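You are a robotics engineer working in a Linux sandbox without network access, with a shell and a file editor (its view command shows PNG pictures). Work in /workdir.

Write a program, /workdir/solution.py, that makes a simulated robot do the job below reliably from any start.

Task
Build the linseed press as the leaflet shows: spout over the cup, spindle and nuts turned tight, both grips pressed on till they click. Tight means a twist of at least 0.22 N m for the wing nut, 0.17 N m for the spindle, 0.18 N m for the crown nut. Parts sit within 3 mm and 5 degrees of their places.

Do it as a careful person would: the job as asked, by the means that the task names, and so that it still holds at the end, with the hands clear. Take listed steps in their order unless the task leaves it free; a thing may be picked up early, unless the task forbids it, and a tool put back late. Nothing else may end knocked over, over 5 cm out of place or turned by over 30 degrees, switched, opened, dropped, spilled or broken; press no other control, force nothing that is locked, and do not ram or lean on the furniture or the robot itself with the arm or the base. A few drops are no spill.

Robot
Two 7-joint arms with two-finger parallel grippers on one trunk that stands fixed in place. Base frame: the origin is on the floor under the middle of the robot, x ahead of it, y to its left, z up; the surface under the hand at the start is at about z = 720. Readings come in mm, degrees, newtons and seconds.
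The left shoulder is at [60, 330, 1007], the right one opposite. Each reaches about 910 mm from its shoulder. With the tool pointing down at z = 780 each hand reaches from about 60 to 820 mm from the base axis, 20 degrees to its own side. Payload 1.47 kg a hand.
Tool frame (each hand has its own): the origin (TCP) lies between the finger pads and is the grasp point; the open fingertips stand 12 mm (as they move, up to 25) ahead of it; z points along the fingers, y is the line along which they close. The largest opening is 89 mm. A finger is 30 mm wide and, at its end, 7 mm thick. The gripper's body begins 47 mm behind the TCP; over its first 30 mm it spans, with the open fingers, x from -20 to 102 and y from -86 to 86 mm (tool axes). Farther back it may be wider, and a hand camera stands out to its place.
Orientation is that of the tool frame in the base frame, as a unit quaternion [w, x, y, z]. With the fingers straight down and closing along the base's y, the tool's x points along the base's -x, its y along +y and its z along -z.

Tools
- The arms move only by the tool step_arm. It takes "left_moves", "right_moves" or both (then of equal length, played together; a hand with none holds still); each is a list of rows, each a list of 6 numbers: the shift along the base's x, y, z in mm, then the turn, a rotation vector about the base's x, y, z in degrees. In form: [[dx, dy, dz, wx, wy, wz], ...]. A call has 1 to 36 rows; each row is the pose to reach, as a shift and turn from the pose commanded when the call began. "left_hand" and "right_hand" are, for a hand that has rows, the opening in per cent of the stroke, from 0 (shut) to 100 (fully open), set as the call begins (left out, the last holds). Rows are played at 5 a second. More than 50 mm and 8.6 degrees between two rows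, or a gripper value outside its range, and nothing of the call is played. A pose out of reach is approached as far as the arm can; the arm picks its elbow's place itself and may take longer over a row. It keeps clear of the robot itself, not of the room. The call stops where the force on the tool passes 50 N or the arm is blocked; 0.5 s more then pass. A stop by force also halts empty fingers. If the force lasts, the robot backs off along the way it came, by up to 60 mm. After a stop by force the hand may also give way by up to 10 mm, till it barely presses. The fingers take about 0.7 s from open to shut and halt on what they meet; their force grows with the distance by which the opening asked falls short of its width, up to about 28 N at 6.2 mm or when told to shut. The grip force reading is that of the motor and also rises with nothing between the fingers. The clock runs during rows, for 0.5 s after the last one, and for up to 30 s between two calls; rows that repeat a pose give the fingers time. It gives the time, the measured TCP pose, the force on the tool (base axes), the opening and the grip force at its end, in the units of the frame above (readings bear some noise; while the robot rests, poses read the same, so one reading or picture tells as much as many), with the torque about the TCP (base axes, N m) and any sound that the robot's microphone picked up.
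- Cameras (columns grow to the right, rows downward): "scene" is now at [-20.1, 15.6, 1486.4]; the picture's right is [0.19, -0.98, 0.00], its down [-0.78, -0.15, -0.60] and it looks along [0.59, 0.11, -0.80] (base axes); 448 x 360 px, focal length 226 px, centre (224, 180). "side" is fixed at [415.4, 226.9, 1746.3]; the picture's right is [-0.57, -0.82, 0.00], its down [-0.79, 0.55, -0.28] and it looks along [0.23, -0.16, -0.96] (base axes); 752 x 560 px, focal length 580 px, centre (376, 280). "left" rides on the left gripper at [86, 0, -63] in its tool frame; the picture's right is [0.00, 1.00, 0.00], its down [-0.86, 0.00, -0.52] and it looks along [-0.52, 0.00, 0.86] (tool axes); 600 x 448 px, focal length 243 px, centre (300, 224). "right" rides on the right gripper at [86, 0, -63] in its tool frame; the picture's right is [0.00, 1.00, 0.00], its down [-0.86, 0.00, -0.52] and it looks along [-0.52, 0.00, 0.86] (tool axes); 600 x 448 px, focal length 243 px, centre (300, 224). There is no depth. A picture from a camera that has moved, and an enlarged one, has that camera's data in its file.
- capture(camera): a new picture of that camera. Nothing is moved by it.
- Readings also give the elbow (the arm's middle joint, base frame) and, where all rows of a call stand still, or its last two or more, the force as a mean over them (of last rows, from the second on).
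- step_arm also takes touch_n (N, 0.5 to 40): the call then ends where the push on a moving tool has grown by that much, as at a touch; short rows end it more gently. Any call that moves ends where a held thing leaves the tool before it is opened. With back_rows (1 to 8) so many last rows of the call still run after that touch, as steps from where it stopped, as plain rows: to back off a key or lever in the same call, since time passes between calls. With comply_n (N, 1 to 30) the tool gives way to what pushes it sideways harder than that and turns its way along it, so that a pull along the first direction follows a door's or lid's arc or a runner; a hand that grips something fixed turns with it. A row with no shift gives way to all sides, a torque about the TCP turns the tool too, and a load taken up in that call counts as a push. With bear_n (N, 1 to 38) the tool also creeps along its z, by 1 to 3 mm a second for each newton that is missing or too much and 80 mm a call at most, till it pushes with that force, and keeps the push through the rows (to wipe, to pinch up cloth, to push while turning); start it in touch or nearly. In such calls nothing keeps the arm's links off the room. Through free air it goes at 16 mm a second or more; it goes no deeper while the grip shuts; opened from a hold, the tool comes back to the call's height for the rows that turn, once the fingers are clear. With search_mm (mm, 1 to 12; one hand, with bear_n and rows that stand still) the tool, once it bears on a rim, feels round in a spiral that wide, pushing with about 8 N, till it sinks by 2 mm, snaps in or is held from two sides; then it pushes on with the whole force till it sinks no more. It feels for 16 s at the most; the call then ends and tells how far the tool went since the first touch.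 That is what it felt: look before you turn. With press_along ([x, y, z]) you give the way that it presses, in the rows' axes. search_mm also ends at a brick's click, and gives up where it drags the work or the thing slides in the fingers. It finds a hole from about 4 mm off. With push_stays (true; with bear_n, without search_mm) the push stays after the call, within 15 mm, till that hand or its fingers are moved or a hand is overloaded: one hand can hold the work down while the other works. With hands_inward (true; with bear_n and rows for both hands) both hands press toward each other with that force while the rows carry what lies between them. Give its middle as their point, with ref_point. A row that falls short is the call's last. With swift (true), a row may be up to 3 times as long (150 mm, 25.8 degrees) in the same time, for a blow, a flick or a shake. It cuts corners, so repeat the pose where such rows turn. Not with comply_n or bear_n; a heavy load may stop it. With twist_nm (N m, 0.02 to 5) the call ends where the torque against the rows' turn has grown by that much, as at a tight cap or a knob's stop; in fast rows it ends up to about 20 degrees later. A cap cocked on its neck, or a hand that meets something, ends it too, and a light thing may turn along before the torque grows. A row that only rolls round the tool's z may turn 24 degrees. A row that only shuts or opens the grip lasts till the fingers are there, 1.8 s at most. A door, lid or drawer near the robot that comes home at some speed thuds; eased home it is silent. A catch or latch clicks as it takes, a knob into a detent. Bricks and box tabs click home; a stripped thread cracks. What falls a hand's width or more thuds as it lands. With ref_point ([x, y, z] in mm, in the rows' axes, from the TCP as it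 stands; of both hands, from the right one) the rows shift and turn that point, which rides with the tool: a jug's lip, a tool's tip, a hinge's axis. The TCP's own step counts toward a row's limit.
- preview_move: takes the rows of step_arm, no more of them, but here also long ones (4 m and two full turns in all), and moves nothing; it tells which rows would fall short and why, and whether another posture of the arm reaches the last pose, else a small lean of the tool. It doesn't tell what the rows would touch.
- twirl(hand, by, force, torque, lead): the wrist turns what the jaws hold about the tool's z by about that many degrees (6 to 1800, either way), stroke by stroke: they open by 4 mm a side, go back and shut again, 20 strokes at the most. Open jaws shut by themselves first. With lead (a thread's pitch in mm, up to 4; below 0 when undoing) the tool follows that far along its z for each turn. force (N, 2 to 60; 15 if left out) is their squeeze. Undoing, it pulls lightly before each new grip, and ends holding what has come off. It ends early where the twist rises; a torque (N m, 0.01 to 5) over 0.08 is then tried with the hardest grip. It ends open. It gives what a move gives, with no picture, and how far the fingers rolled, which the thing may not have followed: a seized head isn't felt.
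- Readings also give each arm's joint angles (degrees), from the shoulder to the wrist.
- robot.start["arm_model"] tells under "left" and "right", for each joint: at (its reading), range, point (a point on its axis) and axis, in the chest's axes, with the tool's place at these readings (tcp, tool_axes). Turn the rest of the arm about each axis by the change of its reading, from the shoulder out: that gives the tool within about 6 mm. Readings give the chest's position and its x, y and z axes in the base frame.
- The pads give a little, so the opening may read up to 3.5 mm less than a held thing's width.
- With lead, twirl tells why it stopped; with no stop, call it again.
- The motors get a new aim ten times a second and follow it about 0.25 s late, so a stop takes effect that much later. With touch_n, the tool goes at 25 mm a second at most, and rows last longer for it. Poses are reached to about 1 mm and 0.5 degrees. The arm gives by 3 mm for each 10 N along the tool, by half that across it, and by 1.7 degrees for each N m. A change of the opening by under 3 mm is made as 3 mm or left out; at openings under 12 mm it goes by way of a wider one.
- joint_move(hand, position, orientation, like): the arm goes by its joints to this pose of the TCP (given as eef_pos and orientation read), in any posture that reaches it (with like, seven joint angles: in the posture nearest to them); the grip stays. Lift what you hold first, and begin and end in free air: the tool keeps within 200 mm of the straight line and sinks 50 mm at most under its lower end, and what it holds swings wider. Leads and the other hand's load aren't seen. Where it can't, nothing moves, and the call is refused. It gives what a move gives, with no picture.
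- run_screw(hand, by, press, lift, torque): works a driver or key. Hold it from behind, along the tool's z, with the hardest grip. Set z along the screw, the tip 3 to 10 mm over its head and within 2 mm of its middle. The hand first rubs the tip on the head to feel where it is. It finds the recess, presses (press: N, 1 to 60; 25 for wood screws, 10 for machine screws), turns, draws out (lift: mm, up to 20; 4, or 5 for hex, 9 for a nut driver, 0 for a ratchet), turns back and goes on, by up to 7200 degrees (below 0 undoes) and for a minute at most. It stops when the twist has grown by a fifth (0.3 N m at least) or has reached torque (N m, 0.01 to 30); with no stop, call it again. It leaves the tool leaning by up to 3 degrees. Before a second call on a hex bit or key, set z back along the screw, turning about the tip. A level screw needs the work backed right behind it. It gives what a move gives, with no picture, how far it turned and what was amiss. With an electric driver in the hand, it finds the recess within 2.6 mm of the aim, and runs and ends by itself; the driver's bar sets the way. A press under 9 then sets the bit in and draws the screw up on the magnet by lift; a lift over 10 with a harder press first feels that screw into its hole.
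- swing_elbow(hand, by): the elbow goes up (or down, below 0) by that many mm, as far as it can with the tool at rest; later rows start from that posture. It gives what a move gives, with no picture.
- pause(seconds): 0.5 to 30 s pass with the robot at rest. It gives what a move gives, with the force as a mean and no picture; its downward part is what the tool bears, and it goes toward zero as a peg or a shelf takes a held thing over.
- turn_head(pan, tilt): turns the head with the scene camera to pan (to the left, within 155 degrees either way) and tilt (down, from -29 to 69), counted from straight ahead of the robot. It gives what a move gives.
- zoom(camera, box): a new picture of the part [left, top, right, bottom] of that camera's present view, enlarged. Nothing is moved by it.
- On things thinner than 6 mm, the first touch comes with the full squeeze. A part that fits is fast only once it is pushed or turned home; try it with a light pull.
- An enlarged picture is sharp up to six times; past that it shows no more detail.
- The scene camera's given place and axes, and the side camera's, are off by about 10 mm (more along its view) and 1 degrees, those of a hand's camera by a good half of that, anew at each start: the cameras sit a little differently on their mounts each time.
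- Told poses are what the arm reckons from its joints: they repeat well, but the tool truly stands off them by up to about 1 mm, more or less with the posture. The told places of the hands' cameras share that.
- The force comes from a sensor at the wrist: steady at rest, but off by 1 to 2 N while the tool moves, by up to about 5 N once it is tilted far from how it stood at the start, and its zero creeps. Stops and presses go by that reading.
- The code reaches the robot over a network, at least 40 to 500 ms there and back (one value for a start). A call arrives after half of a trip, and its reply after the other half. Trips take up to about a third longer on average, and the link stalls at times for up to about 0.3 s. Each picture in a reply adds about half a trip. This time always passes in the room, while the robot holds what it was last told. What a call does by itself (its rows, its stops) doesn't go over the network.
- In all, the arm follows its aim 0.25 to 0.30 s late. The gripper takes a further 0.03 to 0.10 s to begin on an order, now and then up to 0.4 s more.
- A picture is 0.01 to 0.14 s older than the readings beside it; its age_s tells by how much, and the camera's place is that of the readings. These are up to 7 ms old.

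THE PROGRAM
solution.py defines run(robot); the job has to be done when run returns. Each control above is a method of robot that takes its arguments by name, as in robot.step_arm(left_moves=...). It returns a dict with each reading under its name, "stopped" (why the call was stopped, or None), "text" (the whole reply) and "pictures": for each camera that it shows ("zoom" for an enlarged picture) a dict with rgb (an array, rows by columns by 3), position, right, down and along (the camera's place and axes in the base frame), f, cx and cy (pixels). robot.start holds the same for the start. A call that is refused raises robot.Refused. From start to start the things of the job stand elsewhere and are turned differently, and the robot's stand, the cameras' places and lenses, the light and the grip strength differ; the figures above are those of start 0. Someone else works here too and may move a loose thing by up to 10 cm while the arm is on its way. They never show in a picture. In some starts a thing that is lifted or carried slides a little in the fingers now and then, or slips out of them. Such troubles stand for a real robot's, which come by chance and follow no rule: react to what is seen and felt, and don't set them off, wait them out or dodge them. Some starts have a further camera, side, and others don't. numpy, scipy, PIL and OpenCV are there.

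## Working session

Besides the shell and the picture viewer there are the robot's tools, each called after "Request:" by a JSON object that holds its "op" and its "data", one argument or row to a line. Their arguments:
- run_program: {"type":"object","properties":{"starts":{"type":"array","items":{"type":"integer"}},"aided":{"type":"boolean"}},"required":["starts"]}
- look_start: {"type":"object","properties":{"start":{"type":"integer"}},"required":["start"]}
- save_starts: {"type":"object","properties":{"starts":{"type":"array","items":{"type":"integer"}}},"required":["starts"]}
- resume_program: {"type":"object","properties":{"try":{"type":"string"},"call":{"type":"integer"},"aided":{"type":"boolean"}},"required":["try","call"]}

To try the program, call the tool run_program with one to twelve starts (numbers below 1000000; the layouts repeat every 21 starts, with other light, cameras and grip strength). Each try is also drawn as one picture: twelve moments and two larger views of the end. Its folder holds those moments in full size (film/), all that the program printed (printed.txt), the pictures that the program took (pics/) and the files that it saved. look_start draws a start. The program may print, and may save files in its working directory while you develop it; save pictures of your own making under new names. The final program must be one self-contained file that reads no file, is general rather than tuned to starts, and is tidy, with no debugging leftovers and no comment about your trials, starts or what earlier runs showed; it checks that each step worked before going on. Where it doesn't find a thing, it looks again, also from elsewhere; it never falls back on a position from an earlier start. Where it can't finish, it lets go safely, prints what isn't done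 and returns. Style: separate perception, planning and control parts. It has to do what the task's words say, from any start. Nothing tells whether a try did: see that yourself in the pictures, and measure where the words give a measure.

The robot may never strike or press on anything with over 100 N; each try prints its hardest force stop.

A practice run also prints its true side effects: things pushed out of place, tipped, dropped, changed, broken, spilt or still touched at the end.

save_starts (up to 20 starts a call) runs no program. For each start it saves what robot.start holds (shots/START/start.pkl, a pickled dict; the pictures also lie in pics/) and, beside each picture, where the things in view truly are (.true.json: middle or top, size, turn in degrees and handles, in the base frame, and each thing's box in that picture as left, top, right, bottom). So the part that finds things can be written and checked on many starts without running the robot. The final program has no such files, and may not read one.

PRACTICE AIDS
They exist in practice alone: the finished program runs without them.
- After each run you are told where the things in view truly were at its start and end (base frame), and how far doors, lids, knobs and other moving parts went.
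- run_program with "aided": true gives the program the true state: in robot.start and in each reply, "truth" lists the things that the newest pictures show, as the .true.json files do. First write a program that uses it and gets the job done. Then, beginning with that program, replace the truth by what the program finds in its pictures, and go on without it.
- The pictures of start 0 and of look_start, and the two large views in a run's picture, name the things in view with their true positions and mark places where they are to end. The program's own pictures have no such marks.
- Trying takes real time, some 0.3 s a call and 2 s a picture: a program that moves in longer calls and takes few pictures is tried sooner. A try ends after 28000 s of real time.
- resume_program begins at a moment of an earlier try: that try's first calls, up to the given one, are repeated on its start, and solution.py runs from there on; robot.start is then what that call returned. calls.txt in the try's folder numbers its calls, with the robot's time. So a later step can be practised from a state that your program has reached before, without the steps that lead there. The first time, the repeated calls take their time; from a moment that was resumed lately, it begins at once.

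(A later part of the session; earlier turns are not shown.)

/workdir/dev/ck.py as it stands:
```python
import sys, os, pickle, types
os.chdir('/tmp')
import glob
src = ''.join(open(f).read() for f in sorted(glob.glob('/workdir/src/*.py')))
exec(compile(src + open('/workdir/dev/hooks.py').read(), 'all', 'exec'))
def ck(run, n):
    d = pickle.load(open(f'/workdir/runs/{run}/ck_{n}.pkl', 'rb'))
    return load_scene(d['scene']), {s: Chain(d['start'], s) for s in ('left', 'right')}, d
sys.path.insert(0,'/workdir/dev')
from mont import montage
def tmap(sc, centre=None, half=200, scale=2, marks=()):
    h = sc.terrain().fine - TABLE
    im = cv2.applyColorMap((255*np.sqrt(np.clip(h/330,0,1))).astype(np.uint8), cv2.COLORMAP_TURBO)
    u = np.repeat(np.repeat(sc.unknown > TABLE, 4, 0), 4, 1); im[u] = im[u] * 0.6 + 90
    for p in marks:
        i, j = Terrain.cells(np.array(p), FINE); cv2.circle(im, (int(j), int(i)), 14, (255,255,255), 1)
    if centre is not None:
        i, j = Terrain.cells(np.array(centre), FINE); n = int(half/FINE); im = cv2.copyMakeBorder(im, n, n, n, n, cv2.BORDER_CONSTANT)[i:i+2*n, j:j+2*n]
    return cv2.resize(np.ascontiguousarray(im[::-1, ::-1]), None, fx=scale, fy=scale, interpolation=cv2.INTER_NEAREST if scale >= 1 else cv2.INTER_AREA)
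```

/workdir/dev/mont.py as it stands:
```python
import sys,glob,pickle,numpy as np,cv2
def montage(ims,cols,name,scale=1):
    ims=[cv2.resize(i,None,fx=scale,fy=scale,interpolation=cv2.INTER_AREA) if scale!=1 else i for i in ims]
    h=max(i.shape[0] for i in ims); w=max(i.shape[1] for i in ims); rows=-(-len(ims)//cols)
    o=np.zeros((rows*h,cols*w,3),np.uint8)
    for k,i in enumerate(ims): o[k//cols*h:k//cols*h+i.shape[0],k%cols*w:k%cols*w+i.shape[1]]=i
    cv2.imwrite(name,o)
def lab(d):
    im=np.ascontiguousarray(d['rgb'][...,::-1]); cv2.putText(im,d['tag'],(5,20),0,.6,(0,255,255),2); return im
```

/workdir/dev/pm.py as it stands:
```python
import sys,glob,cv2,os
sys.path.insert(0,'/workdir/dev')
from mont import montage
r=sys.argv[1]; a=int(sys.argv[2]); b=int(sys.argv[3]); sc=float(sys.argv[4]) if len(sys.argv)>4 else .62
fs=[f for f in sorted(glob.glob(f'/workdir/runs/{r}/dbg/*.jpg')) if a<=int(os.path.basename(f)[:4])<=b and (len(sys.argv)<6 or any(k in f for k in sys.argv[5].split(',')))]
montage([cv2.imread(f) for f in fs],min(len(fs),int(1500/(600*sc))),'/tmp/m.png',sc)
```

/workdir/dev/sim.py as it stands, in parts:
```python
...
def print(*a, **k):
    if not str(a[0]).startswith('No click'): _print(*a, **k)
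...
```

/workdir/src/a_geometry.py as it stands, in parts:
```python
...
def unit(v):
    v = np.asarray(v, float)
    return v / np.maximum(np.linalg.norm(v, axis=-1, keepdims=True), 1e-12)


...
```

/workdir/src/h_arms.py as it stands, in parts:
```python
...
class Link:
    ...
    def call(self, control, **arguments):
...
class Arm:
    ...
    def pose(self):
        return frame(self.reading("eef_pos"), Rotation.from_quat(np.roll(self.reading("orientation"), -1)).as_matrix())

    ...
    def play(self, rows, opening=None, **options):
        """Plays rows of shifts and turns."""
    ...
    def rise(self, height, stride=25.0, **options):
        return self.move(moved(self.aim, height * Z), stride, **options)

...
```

```bash
cd /workdir && cat dev/sim.py; cat > dev/x.py <<'EOF'
arm = hands.arms['right']; arm.aim = arm.pose
def tr():
    r = hands.link.call('capture', camera='right')
    print([(t['name'], t['centre'], t['yaw'], t['tilt']) for t in r.get('truth', []) if 'cross' in t['name'] or 'pan' in t['name']])
tr()
way = -50 * unit((arm.pose[:3, 3] - arm.chain.shoulder) * (1, 1, 0))
rows = np.outer(np.r_[0, 0, 0, np.arange(1, 13) / 12], [*way, 0, 0, 0])
print(arm.play(rows, bear_n=8, press_along=[0, 0, -1]), arm.force, arm.pose[:3, 3]); tr()
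arm.rise(40, 10); tr()
EOF
./mk '{"resume":"029_start6/ck_304.pkl","script":"x.py"}'
```

```text
"""Planning-only simulation: perfect perception and tracking. usage: sim.py layout[,layout...] [verbose]"""
exec(open('/workdir/dev/ck.py').read())
import time
VERB = [False]
def say(*a):
    if VERB[0]: print('   ', *a)
class Fake:
    class Refused(Exception): pass
    def __init__(s, start):
        s.start = start; s.r = dict(start); s.ch = {k: Chain(start, k) for k in ('left', 'right')}; s.aim = {}; s.job = None; s.held = None; s.notes = []
    def put(s, side, pose):
        a, c = s.ch[side].solve([pose])
        s.aim[side] = pose
        s.r[side + '_eef_pos'] = pose[:3, 3]; s.r[side + '_orientation'] = np.roll(Rotation.from_matrix(pose[:3, :3]).as_quat(), 1); s.r[side + '_joint angles'] = a[0]
        tool = s.ch[side].forward(a)[0][0]
        if distance(tool, pose)[0] > 3: s.notes.append(f'unreach{s.job.done}:{pose[:3,3].round().tolist()}')
        s.r['stopped'] = None; s.r['text'] = ''
        return dict(s.r)
    def step_arm(s, **k):
        side = 'left' if 'left_moves' in k else 'right'; row = np.array(k[side + '_moves'][-1]); a = s.aim[side]
        if side + '_hand' in k: s.r[side + '_gripper_width'] = k[side + '_hand'] * STROKE / 100
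        return s.put(side, frame(a[:3, 3] + row[:3], rotation(row[3:]) @ a[:3, :3]))
    def joint_move(s, hand, position, orientation, like):
        return s.put(hand, frame(position, Rotation.from_quat(np.roll(orientation, -1)).as_matrix()))
def _shut(self, width): self.open_to(width - 1); return True
Arm.shut_on = Arm.pinch = _shut
Scene.look_at = lambda *a: True
Scene.look_at_press = lambda *a: True
Hands.look_in_hand = lambda *a: None
Eye.close_up = lambda self, *a, **k: types.SimpleNamespace(eye=(self.arm.pose @ self.mount)[:3, 3])
def follow(view, shape, pose, *a, **k): return Fit(pose, .9, 500)
def _rt(self, step):
    c = step.carrier(self.scene); self.hands.two_views(apply(c.pose, step.turned.middle), step.turned.radius + 8, c); c.rest_at(c.pose @ turn(z=RNG.uniform(0, 180)))
Fitter.read_turn = _rt
def _lower(self, step, seat):
    h = self.hands; h.arm.move(shift(z=step.short) @ h.load.tool_for(seat, step.period)); return True
Fitter.lower = _lower
_screw = Fitter.screw
def _tight(self, thread): return .5
Fitter.tighten = _tight
_roll = Arm.roll
def roll(self, angle, sink=0., **k):
    _roll(self, angle, sink); return 'twist' if 'twist_nm' in k and 'bear_n' not in k else None
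Arm.roll = roll
_ng = Fitter.new_grip
def ng(self, thread, centre):
    _ng(self, thread, centre); self.hands.arm.open_to(self.scene.built[-1].kind.holds[0].width)
Fitter.new_grip = ng
_open = Arm.open_to
def open_to(self, opening):
    if opening == 0 and sys._getframe(1).f_code.co_name == 'screw': opening = self.link.robot.job.scene.built[-1].kind.holds[0].width
    return _open(self, opening)
Arm.open_to = open_to
_press = Fitter.press
def press(self, step): self.presses[step] = 5; _press(self, step)
Fitter.press = press
def _examine(self, kind, spot, guesses=(), subject=None):
    self.two_views(spot + 8 * Z, kind.shape.radius + 25, subject)
    return Thing(kind, guesses[0], .9, True)
Hands.examine = _examine
Hands.find_press = lambda self: None
_plan0 = plan_transfer
def plan_transfer(kind, *a, **k):
    t = time.process_time(); p = _plan0(kind, *a, **k)
    say('PLAN', kind.name, f'{time.process_time()-t:.1f}s', p and (p.side, round(float(p.cost), 1), 'lean', round(180 - lean(p.source @ p.grasp.pose)), round(180 - lean(p.target @ p.grasp.pose)), 'tcp', p.grasp.pose[:3, 3].round().tolist(), 'w', p.grasp.width, 'from', p.source[:3, 3].round().tolist(), 'to', p.target[:3, 3].round().tolist(), round(lean(p.target))))
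    return p
_T0 = Trouble.__init__
def _t(self, *a): say('TROUBLE', *a, sys._getframe(2).f_code.co_name, sys._getframe(3).f_code.co_name); NOTES.append(f'T{JOB[0].done}:' + a[0][:30]); _T0(self, *a)
Trouble.__init__ = _t
def note(cls, name):
    f = getattr(cls, name)
    def g(self, thing, *a, **k):
        r = f(self, thing, *a, **k); (r or r is None) and NOTES.append(f'{name}{JOB[0].done}:{thing.kind.name}'); return r
    setattr(cls, name, g)
for _n in ('move_aside', 'draw_near'):
    if hasattr(Hands, _n): note(Hands, _n)
_haul = Hands.haul
def haul(self, thing, plan):
    NOTES.append(f'{"grip" if plan.opening else "rake"} {plan.side} lean {180-lean(plan.pose):.0f} at {(plan.pose[:3, 3]-thing.middle).round().tolist()} way {plan.way.round().tolist()}'); _haul(self, thing, plan)
    if plan.opening and thing.kind is not BASE:
        along = bearing(thing.pose[:3, 0 if thing.kind.period else 2]); thing.rest_at(turned_about(thing.pose, thing.middle, wrap(bearing(plan.pose[:3, 1]) + 90 - along, 180) * Z))
Hands.haul = haul
_det = Router.detour
def detour(self, start, goal):
    t = time.process_time(); r = _det(self, start, goal); NOTES.append(f'detour{JOB[0].done}:{None if r is None else len(r)}/{time.process_time()-t:.1f}s')
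    say('DETOUR', start[:3, 3].round(), goal[:3, 3].round(), None if r is None else self.chain.forward(r)[0][:, :3, 3].round().tolist()); return r
Router.detour = detour
NOTES = []; JOB = [None]; RNG = np.random.default_rng(0)
_print = print
def scene_of(n):
    return ck(f'{"027" if n < 12 else "028"}_start{n}', 46)
def make(n, edit=None):
    sc, _, d = scene_of(n)
    sc.unknown[:21] = TABLE
    for t in sc.loose:
        if t.kind is RING: sc.unknown[tuple(slice(c - 4, c + 5) for c in Terrain.cells(t.middle, COARSE))] = TABLE
        t.rest_at(moved(t.pose, (TABLE + 12 * (t.kind is PILLAR) - t.points[:, 2].min()) * Z))
    if edit: edit(sc)
    rb = Fake(d['start']); job = rb.job = JOB[0] = Job(rb); job.scene.__dict__.update(sc.__dict__); NOTES.clear(); rb.notes = NOTES
    for side, arm in job.hands.arms.items():
        job.hands.link.readings = rb.put(side, d['aims'][side]); arm.aim = d['aims'][side]
    return job
def simulate(n, edit=None, steps=None):
    job = make(n, edit); t = time.process_time()
    if job.scene.missing(): NOTES.append('MISSING ' + str({k.name: c for k, c in job.scene.missing().items()}))
    global ATTEMPTS; ATTEMPTS = 3
    job.draw_base_near()
    for step in STEPS[:steps]:
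        say('STEP', job.done, step.kind.name)
        try: job.do(step)
        except Trouble as e:
            NOTES.append(f'FAIL{job.done}:{step.kind.name}'); sc = job.scene; job.hands.load = None; sc.lost.clear()
            if len(sc.built) == job.done:
                things = [t_ for t_ in sc.loose if t_.kind is step.kind]
                if things: NOTES.append(str(things[0].middle[:2].round().tolist())); sc.loose.remove(things[0])
                sc.built.append(Thing(step.kind, step.seat_pose(sc)))
            job.done += 1
            for side, arm in job.hands.arms.items():
                job.hands.link.readings = job.hands.link.robot.put(side, station(400, 480 * np.sign(arm.chain.shoulder[1]))); arm.aim = arm.pose
    print(n, f'{time.process_time()-t:.0f}s', [x for i, x in enumerate(NOTES) if x not in NOTES[:i]], flush=True)
    return job
def print(*a, **k):
    if not str(a[0]).startswith('No click'): _print(*a, **k)
if __name__ == '__main__' and sys.argv[0].endswith('sim.py'):
    VERB[0] = len(sys.argv) > 2
    for n in sys.argv[1].split(','): simulate(int(n))
```

Request:
{"op": "resume_program", "data": {
  "try": "029_start6",
  "call": 312,
  "aided": true
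}}

```text
start 6: the program ran to its end; ended at 523 s after 2 calls; force stops 0; side effects: lp head is still touched; picture: runs/032_start6/film.png
truly, at the start (base frame, mm): press base middle [600.0, -39.0, 811.0], turned -93.0 degrees; catch cup middle [568.0, 198.0, 736.0], turned 138.0 degrees; drip pan middle [757.0, 150.0, 729.0], turned 30.0 degrees; drain plate middle [492.0, 274.0, 726.0], turned 106.0 degrees; cage ring middle [411.0, 326.0, 731.0], turned -64.0 degrees; cage ring middle [684.0, 305.0, 731.0], turned -79.0 degrees; cage ring middle [786.0, -26.0, 731.0], turned 25.0 degrees; linseed puck middle [713.0, -193.0, 732.0], turned 2.0 degrees; press piston middle [502.0, -328.0, 738.0], turned -14.0 degrees; crosshead middle [916.0, -244.0, 732.0], turned 112.0 degrees; pillar middle [648.0, -193.0, 794.0], turned -91.0 degrees; thick washer middle [565.0, -374.0, 723.0], turned -154.0 degrees; pillar middle [645.0, -313.0, 794.0], turned -91.0 degrees; thick washer middle [477.0, -58.0, 723.0], turned 97.0 degrees; turning bar middle [579.0, -262.0, 734.0], turned -84.0 degrees; wing nut middle [364.0, -40.0, 730.0], turned -142.0 degrees
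truly, at the end (base frame, mm): press base middle [600.0, -39.0, 811.0], turned -93.0 degrees; catch cup middle [546.0, -36.0, 751.0], turned 135.0 degrees; drip pan middle [614.0, -39.0, 781.0], turned -93.0 degrees; drain plate middle [626.0, -40.0, 782.0], turned 87.0 degrees; cage ring middle [627.0, -40.0, 805.0], turned -145.0 degrees; cage ring middle [627.0, -40.0, 787.0], turned -124.0 degrees; cage ring middle [627.0, -40.0, 823.0], turned 5.0 degrees; linseed puck middle [627.0, -40.0, 800.0], turned 15.0 degrees; press piston middle [627.0, -39.0, 830.0], turned 16.0 degrees; crosshead middle [916.0, -244.0, 732.0], turned 112.0 degrees; pillar middle [629.0, 28.0, 797.0], turned -59.0 degrees; thick washer middle [565.0, -374.0, 723.0], turned -154.0 degrees; pillar middle [620.0, -108.0, 797.0], turned -79.0 degrees; thick washer middle [477.0, -58.0, 723.0], turned 97.0 degrees; turning bar middle [579.0, -262.0, 734.0], turned -84.0 degrees; wing nut middle [364.0, -40.0, 730.0], turned -142.0 degrees
[('drip pan', [614.0, -39.0, 781.0], -93.0, 0), ('crosshead', [916.0, -244.0, 732.0], 112.0, 0)]
rn np.array(self.link.readings[f"{self.side}_{name}"], float)
                    ~~~~~~~~~~~~~~~~~~^^^^^^^^^^^^^^^^^^^^^^^
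KeyError: 'right_eef_pos'

done 10 calls 306 cpu 1 wall 508 []
```

Request:
{"op": "resume_program", "data": {
  "try": "029_start11",
  "call": 103,
  "aided": true
}}

```text
start 11: the program ran to its end; ended at 177 s after 2 calls; force stops 0; side effects: lp pan is still touched; picture: runs/033_start11/film.png
truly, at the start (base frame, mm): press base middle [580.0, -19.0, 811.0], turned 170.0 degrees; catch cup middle [756.0, 158.0, 736.0], turned 18.0 degrees; drip pan middle [896.0, -154.0, 729.0], turned -86.0 degrees; drain plate middle [382.0, 105.0, 726.0], turned 96.0 degrees; cage ring middle [615.0, 331.0, 731.0], turned -94.0 degrees; cage ring middle [754.0, -88.0, 731.0], turned 153.0 degrees; cage ring middle [701.0, 247.0, 731.0], turned 86.0 degrees; linseed puck middle [530.0, 197.0, 732.0], turned -173.0 degrees; press piston middle [418.0, -250.0, 738.0], turned 67.0 degrees; crosshead middle [652.0, -217.0, 732.0], turned -84.0 degrees; pillar middle [738.0, -231.0, 794.0], turned -96.0 degrees; thick washer middle [629.0, -378.0, 723.0], turned -36.0 degrees; pillar middle [727.0, -350.0, 794.0], turned -96.0 degrees; thick washer middle [511.0, -217.0, 723.0], turned 21.0 degrees; turning bar middle [343.0, -364.0, 734.0], turned 107.0 degrees; wing nut middle [916.0, -259.0, 730.0], turned 133.0 degrees
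truly, at the end (base frame, mm): press base middle [580.0, -19.0, 811.0], turned 170.0 degrees; catch cup middle [589.0, 34.0, 751.0], turned 88.0 degrees; drip pan middle [896.0, -154.0, 729.0], turned -86.0 degrees; drain plate middle [382.0, 105.0, 726.0], turned 96.0 degrees; cage ring middle [615.0, 331.0, 731.0], turned -94.0 degrees; cage ring middle [754.0, -88.0, 731.0], turned 153.0 degrees; cage ring middle [701.0, 247.0, 731.0], turned 86.0 degrees; linseed puck middle [530.0, 197.0, 732.0], turned -173.0 degrees; press piston middle [418.0, -250.0, 738.0], turned 67.0 degrees; crosshead middle [652.0, -217.0, 732.0], turned -84.0 degrees; pillar middle [738.0, -231.0, 794.0], turned -96.0 degrees; thick washer middle [629.0, -378.0, 723.0], turned -36.0 degrees; pillar middle [727.0, -350.0, 794.0], turned -96.0 degrees; thick washer middle [511.0, -217.0, 723.0], turned 21.0 degrees; turning bar middle [343.0, -364.0, 734.0], turned 107.0 degrees; wing nut middle [916.0, -259.0, 730.0], turned 133.0 degrees
[('drip pan', [896.0, -154.0, 729.0], -86.0, 0), ('crosshead', [652.0, -217.0, 732.0], -84.0, 0)]
rn np.array(self.link.readings[f"{self.side}_{name}"], float)
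                    ~~~~~~~~~~~~~~~~~~^^^^^^^^^^^^^^^^^^^^^^^
KeyError: 'right_eef_pos'

done 10 calls 306 cpu 1 wall 102 []
```

```bash
cd /workdir && sed -i "s/r = hands.link.call('capture', camera='right')/r = robot.capture(camera='right')/" dev/x.py
```

```text
(no output)
```

Request:
{"op": "resume_program", "data": {
  "try": "029_start6",
  "call": 312,
  "aided": true
}}

```text
start 6: the program ran to its end; ended at 528 s after 6 calls; force stops 0; side effects: none; picture: runs/034_start6/film.png
truly, at the start (base frame, mm): press base middle [600.0, -39.0, 811.0], turned -93.0 degrees; catch cup middle [568.0, 198.0, 736.0], turned 138.0 degrees; drip pan middle [757.0, 150.0, 729.0], turned 30.0 degrees; drain plate middle [492.0, 274.0, 726.0], turned 106.0 degrees; cage ring middle [411.0, 326.0, 731.0], turned -64.0 degrees; cage ring middle [684.0, 305.0, 731.0], turned -79.0 degrees; cage ring middle [786.0, -26.0, 731.0], turned 25.0 degrees; linseed puck middle [713.0, -193.0, 732.0], turned 2.0 degrees; press piston middle [502.0, -328.0, 738.0], turned -14.0 degrees; crosshead middle [916.0, -244.0, 732.0], turned 112.0 degrees; pillar middle [648.0, -193.0, 794.0], turned -91.0 degrees; thick washer middle [565.0, -374.0, 723.0], turned -154.0 degrees; pillar middle [645.0, -313.0, 794.0], turned -91.0 degrees; thick washer middle [477.0, -58.0, 723.0], turned 97.0 degrees; turning bar middle [579.0, -262.0, 734.0], turned -84.0 degrees; wing nut middle [364.0, -40.0, 730.0], turned -142.0 degrees
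truly, at the end (base frame, mm): press base middle [600.0, -39.0, 811.0], turned -93.0 degrees; catch cup middle [546.0, -36.0, 751.0], turned 135.0 degrees; drip pan middle [614.0, -39.0, 781.0], turned -93.0 degrees; cage ring middle [627.0, -40.0, 805.0], turned -145.0 degrees; cage ring middle [627.0, -40.0, 787.0], turned -124.0 degrees; cage ring middle [627.0, -40.0, 823.0], turned 5.0 degrees; press piston middle [627.0, -39.0, 830.0], turned 16.0 degrees; crosshead middle [897.0, -246.0, 732.0], turned 116.0 degrees; pillar middle [629.0, 28.0, 797.0], turned -59.0 degrees; thick washer middle [565.0, -374.0, 723.0], turned -154.0 degrees; pillar middle [620.0, -108.0, 797.0], turned -79.0 degrees; thick washer middle [477.0, -58.0, 723.0], turned 97.0 degrees; turning bar middle [579.0, -262.0, 734.0], turned -84.0 degrees; wing nut middle [364.0, -40.0, 730.0], turned -142.0 degrees; wing nut middle [410.0, 89.0, 730.0], turned -49.0 degrees; spindle middle [423.0, -196.0, 732.0], turned -137.0 degrees
[('drip pan', [614.0, -39.0, 781.0], -93.0, 0), ('crosshead', [916.0, -244.0, 732.0], 112.0, 0)]
None [ 0.2  0.1 -0.1] [ 838.2 -252.2  753.1]
[('drip pan', [614.0, -39.0, 781.0], -93.0, 0), ('crosshead', [897.0, -246.0, 732.0], 116.0, 0)]
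[('drip pan', [614.0, -39.0, 781.0], -93.0, 0), ('crosshead', [897.0, -246.0, 732.0], 116.0, 0)]
done 10 calls 310 cpu 0 wall 10 []
```

Request:
{"op": "resume_program", "data": {
  "try": "029_start11",
  "call": 103,
  "aided": true
}}

```text
start 11: the program ran to its end; ended at 184 s after 6 calls; force stops 0; side effects: none; picture: runs/035_start11/film.png
truly, at the start (base frame, mm): press base middle [580.0, -19.0, 811.0], turned 170.0 degrees; catch cup middle [756.0, 158.0, 736.0], turned 18.0 degrees; drip pan middle [896.0, -154.0, 729.0], turned -86.0 degrees; drain plate middle [382.0, 105.0, 726.0], turned 96.0 degrees; cage ring middle [615.0, 331.0, 731.0], turned -94.0 degrees; cage ring middle [754.0, -88.0, 731.0], turned 153.0 degrees; cage ring middle [701.0, 247.0, 731.0], turned 86.0 degrees; linseed puck middle [530.0, 197.0, 732.0], turned -173.0 degrees; press piston middle [418.0, -250.0, 738.0], turned 67.0 degrees; crosshead middle [652.0, -217.0, 732.0], turned -84.0 degrees; pillar middle [738.0, -231.0, 794.0], turned -96.0 degrees; thick washer middle [629.0, -378.0, 723.0], turned -36.0 degrees; pillar middle [727.0, -350.0, 794.0], turned -96.0 degrees; thick washer middle [511.0, -217.0, 723.0], turned 21.0 degrees; turning bar middle [343.0, -364.0, 734.0], turned 107.0 degrees; wing nut middle [916.0, -259.0, 730.0], turned 133.0 degrees
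truly, at the end (base frame, mm): press base middle [580.0, -19.0, 811.0], turned 170.0 degrees; catch cup middle [589.0, 34.0, 751.0], turned 88.0 degrees; drip pan middle [855.0, -162.0, 729.0], turned -75.0 degrees; drain plate middle [382.0, 105.0, 726.0], turned 96.0 degrees; cage ring middle [615.0, 331.0, 731.0], turned -94.0 degrees; cage ring middle [754.0, -88.0, 731.0], turned 153.0 degrees; cage ring middle [701.0, 247.0, 731.0], turned 86.0 degrees; linseed puck middle [530.0, 197.0, 732.0], turned -173.0 degrees; press piston middle [418.0, -250.0, 738.0], turned 67.0 degrees; pillar middle [738.0, -231.0, 794.0], turned -96.0 degrees; thick washer middle [629.0, -378.0, 723.0], turned -36.0 degrees; pillar middle [727.0, -350.0, 794.0], turned -96.0 degrees; thick washer middle [511.0, -217.0, 723.0], turned 21.0 degrees; turning bar middle [343.0, -364.0, 734.0], turned 107.0 degrees; wing nut middle [916.0, -259.0, 730.0], turned 133.0 degrees; wing nut middle [605.0, 207.0, 730.0], turned 126.0 degrees
[('drip pan', [896.0, -154.0, 729.0], -86.0, 0), ('crosshead', [652.0, -217.0, 732.0], -84.0, 0)]
None [ 2.8 -0.3  8.3] [ 816.8 -143.6  763.1]
[('drip pan', [856.0, -162.0, 729.0], -76.0, 0), ('crosshead', [652.0, -217.0, 732.0], -84.0, 0)]
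[('drip pan', [855.0, -162.0, 729.0], -75.0, 0), ('crosshead', [652.0, -217.0, 732.0], -84.0, 0)]
done 10 calls 310 cpu 0 wall 8 []
```

```bash
cd /workdir && grep PLAN runs/029_start11/log.txt | sed -n 2,26p | cut -c1-60 | tr '\n' ';'; echo; N=60 W=210 ./lg 029_start12 46 112 "FIT|TROUBLE|LOWER|STEP|bear|STOP|PLAN|^\[(4[7-9]|5[0-9]|6[0-4])\]"; python3 dev/pm.py 029_start12 46 86 0.6
```

```text
[46] PLAN puck 0.3s ('left', 2.5, 'lean', 0, 0, 'tcp', [0.0,;[46] PLAN ring 1.5s ('right', 7.6, 'lean', 10, 10, 'tcp', [-;[46] PLAN crosshead 1.0s ('right', 4.6, 'lean', 0, 0, 'tcp',;[46] PLAN washer 0.3s ('right', 10.7, 'lean', 0, 0, 'tcp', [;[46] PLAN wing nut 0.2s ('left', 7.4, 'lean', 0, 0, 'tcp', [;[46] PLAN grip 0.5s ('right', 29.6, 'lean', 30, 30, 'tcp', [;[46] PLAN cup 1.0s ('left', 3.6, 'lean', 10, 10, 'tcp', [10.;[72] PLAN cup 0.9s ('left', 5.1, 'lean', 10, 10, 'tcp', [-3.;[93] PLAN pan 1.3s None;[93] PLAN pan 0.6s None;[93] PLAN pan 0.4s None;[127] PLAN pan 0.4s None;[127] PLAN pan 0.4s None;[127] PLAN pan 0.4s None;[159] PLAN pan 0.4s None;[159] PLAN pan 0.5s None;[159] PLAN pan 0.5s None;[191] PLAN pan 0.4s None;[191] PLAN pan 0.4s None;[191] PLAN pan 0.4s None;[223] PLAN pan 0.4s None;[223] PLAN pan 0.4s None;[223] PLAN pan 0.4s None;[257] PLAN pan 0.4s None;[257] PLAN pan 0.4s None;
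[47] 66.3 J l {position: [337.7 480.0 1083.5]} -> [337.0 480.1 1083.5] F [0.2 0.1 0.2] w 88.8 [-36 -45 0 140 12 71 -39] 
[48] 67.7 s r 1x[0. 0. 0.] -> [377.7 -240.3 1083.7] F [-0.2 0.2 0.0] w 88.8 
[49] 69.3 s r 1x[0. 0. 0.] {hand: 33.8} -> [377.7 -240.3 1083.7] F [-0.1 0.3 -0.1] w 29.7 gf 0.1 
[50] 72.0 J r {position: [771.2 -172.3 952.9]} -> [771.3 -172.2 953.3] F [-0.4 0.0 -0.1] w 29.7 [12 32 1 86 0 31 0] 
[51] 73.8 s r 4x[11.72 2.6 -30.] -> [783.0 -170.2 922.4] F [-0.2 0.0 -0.2] w 29.7 
[52] 76.3 s r 7x[-0. -0. -32.] {touch_n: 5} -> [783.3 -170.1 890.4] F [0.0 -0.2 -0.5] w 29.7 
[53] 78.7 s r 7x[-0. -0. -8.] {touch_n: 5} -> [783.2 -170.2 882.6] F [-0.3 -0.4 -0.2] w 29.7 
[54] 80.3 s r 1x[0. 0. 0.] {hand: 0.0} -> [783.1 -168.9 883.0] F [1.2 2.2 -0.4] w 7.6 gf 23.8 
[55] 83.5 s r 12x[-48.81 -10.82 1.] -> [735.1 -182.1 884.2] F [-0.3 -0.5 -0.5] w 0.0 [12 31 1 101 -1 18 0] STOP the held thing left the tool; 
[56] 85.1 s r 1x[0. 0. 0.] {hand: 22.5} -> [735.2 -182.1 884.2] F [0.1 0.0 0.0] w 20.1 gf 0.1 
[57] 87.1 s r 5x[0. 0. 40.] -> [734.7 -182.5 924.4] F [-0.4 0.0 -0.2] w 20.1 
[58] 88.6 s r 1x[0. 0. 30.] -> [735.5 -181.6 954.7] F [-0.2 0.3 0.0] w 20.1 
[59] 90.6 J r {position: [597.3 -190.3 1074.0]} -> [597.0 -190.2 1074.0] F [-0.1 0.1 -0.1] w 20.1 [17 1 0 104 -6 58 18] 
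[60] 92.3 s r 3x[0. 0. 0.] -> [597.4 -190.3 1073.9] F [-0.1 0.1 -0.1] w 20.1 
[61] 94.1 s r 1x[0. 0. 0.] {hand: 100.0} -> [597.3 -190.2 1073.9] F [-0.1 0.1 -0.2] w 88.8 gf 0.0 
[62] FIT find_press base 0.84 n=317 at [705.4 -183.1 721.1] d [47.5 7.2 0.6] w [0. 0. 44.1]
[63] FIT look_at_press base 0.84 n=790 at [705.5 -183.2 721.3] d [0.2 -0.1 0.8] w [0. 0. -0.]
[63] =========== STEP 0 cup cpu 16 wall 131
[63] PLAN pan 3.7s (left 6.5 lean 10 10 tcp [-2.0 4.0 19.0] w 84 from [729.0 51.0 720.0] to [481.0 -10.0 720.0] 0 88.8 88.8)
[63] PLAN puck 0.3s (left 1.5 lean 0 0 tcp [0.0 0.0 28.0] w 41.6 from [529.0 -2.0 720.0] to [475.0 -30.0 720.0] 0 57.6 53.6)
[63] PLAN ring 0.2s (left 2.6 lean 0 0 tcp [0.0 0.0 26.0] w 58.4 from [481.0 -98.0 720.0] to [475.0 0.0 720.0] 0 74.4 70.4)
[63] PLAN pillar 0.7s (right 2.2 lean 0 0 tcp [0.0 0.0 129.0] w 20 from [721.0 -337.0 732.0] to [475.0 0.0 720.0] 0 36.0 32.0)
[63] PLAN washer 0.3s (left 9.7 lean 0 0 tcp [0.0 0.0 25.0] w 24 from [480.0 -174.0 720.0] to [475.0 0.0 720.0] 0 40.0 36.0)
[63] PLAN wing nut 0.2s (left 6.5 lean 0 0 tcp [0.0 0.0 30.0] w 18.2 from [588.0 24.0 720.0] to [475.0 0.0 720.0] 0 34.2 30.2)
[63] PLAN spindle 1.9s (right 20.1 lean 20 20 tcp [-15.0 0.0 71.0] w 27.8 from [901.0 -268.0 724.0] to [520.0 -0.0 724.0] 80 43.8 39.8)
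[63] PLAN cup 0.2s (right 1.1 lean 0 0 tcp [0.0 0.0 33.0] w 42 from [463.0 68.0 720.0] to [703.0 -104.0 734.0] 0 58.0 54.0)
[64] 105.4 J r {position: [462.7 68.4 808.2]} -> [462.5 68.7 807.8] F [-0.9 -0.3 -0.3] w 88.8 [44 30 1 104 -1 46 0] 
[66] FIT look_at cup 0.93 n=526 at [462.1 69.7 720.8] d [-0.6 1.3 0.8] w [0. 0. 0.]
[74] FIT look_at_press base 0.78 n=537 at [704. -184.3 720.6] d [-1.6 -1.1 0.1] w [0. 0. 0.1]
[76] FIT look_in_hand cup 0.87 n=642 at [702.2 -105.3 759.9] d [0. 0. 1.] w [-0.1 -0.1 0.]
[77] FIT line_up base 0.76 n=520 at [704.1 -184.4 720.5] d [0.1 -0.1 0.] w [0. 0. -0.1]
[79] 132.1 s r 9x[0. 0. -13.] {touch_n: 4} -> [702.9 -105.2 768.2] F [-0.1 -0.1 -0.1] w 41.9 [18 56 2 65 -2 59 -56] STOP touch; the commanded pose now lies on the rows line as far along as the tool got 
[79] LOWER True 1.7 (short 0.0)
[82] FIT check cup 0.80 n=623 at [702.9 -105.4 736.4] d [0.9 -0. 2.2] w [0. -0. -0.]
[82] =========== STEP 1 pan cpu 25 wall 192
[82] PLAN pan 1.3s None
[82] PLAN pan 3.1s (left 9.4 lean 10 10 tcp [-2.0 4.0 19.0] w 84 from [729.0 51.0 720.0] to [605.0 279.0 720.0] 0 88.8 88.8)
[87] FIT look_at pan 0.84 n=714 at [729. 50.3 721.7] d [-0.1 -0.6 1.7] w [0. 0. -0.8]
[94] FIT look_in_hand pan 0.81 n=847 at [605.2 279.5 746.4] d [-0.1 0. 1.5] w [0.1 -0.2 0.]
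[96] 168.4 s l 9x[0. 0. -13.] {touch_n: 3} -> [610.4 279.4 739.5] F [-0.3 0.0 -2.4] w 83.5 [6 32 0 118 -2 20 7] STOP touch; the commanded pose now lies on the rows line as far along as the tool got 
[98] PLAN pan 0.8s None
[98] PLAN pan 0.9s (left 7.9 lean 0 0 tcp [0.0 0.0 20.0] w 84 from [605.0 279.0 720.0] to [485.0 294.0 720.0] 0 88.8 88.8)
[101] FIT look_at pan 0.80 n=736 at [605.4 279.5 721.4] d [0.1 0.5 1.4] w [0. 0. 0.1]
[108] FIT look_in_hand pan 0.79 n=908 at [485.6 294.8 746.9] d [0.1 -0. 1.6] w [0. -0.3 0.1]
[110] 194.9 s l 9x[-0. -0. -13.] {touch_n: 3} -> [485.1 294.1 739.6] F [0.1 0.0 -2.4] w 83.5 [4 18 1 138 -1 24 5] STOP touch; the commanded pose now lies on the rows line as far along as the tool got 
[112] PLAN pan 0.9s None
[112] PLAN pan 0.8s (left 7.6 lean 0 0 tcp [0.0 0.0 20.0] w 84 from [485.0 294.0 720.0] to [605.0 279.0 720.0] 0 88.8 88.8)
```

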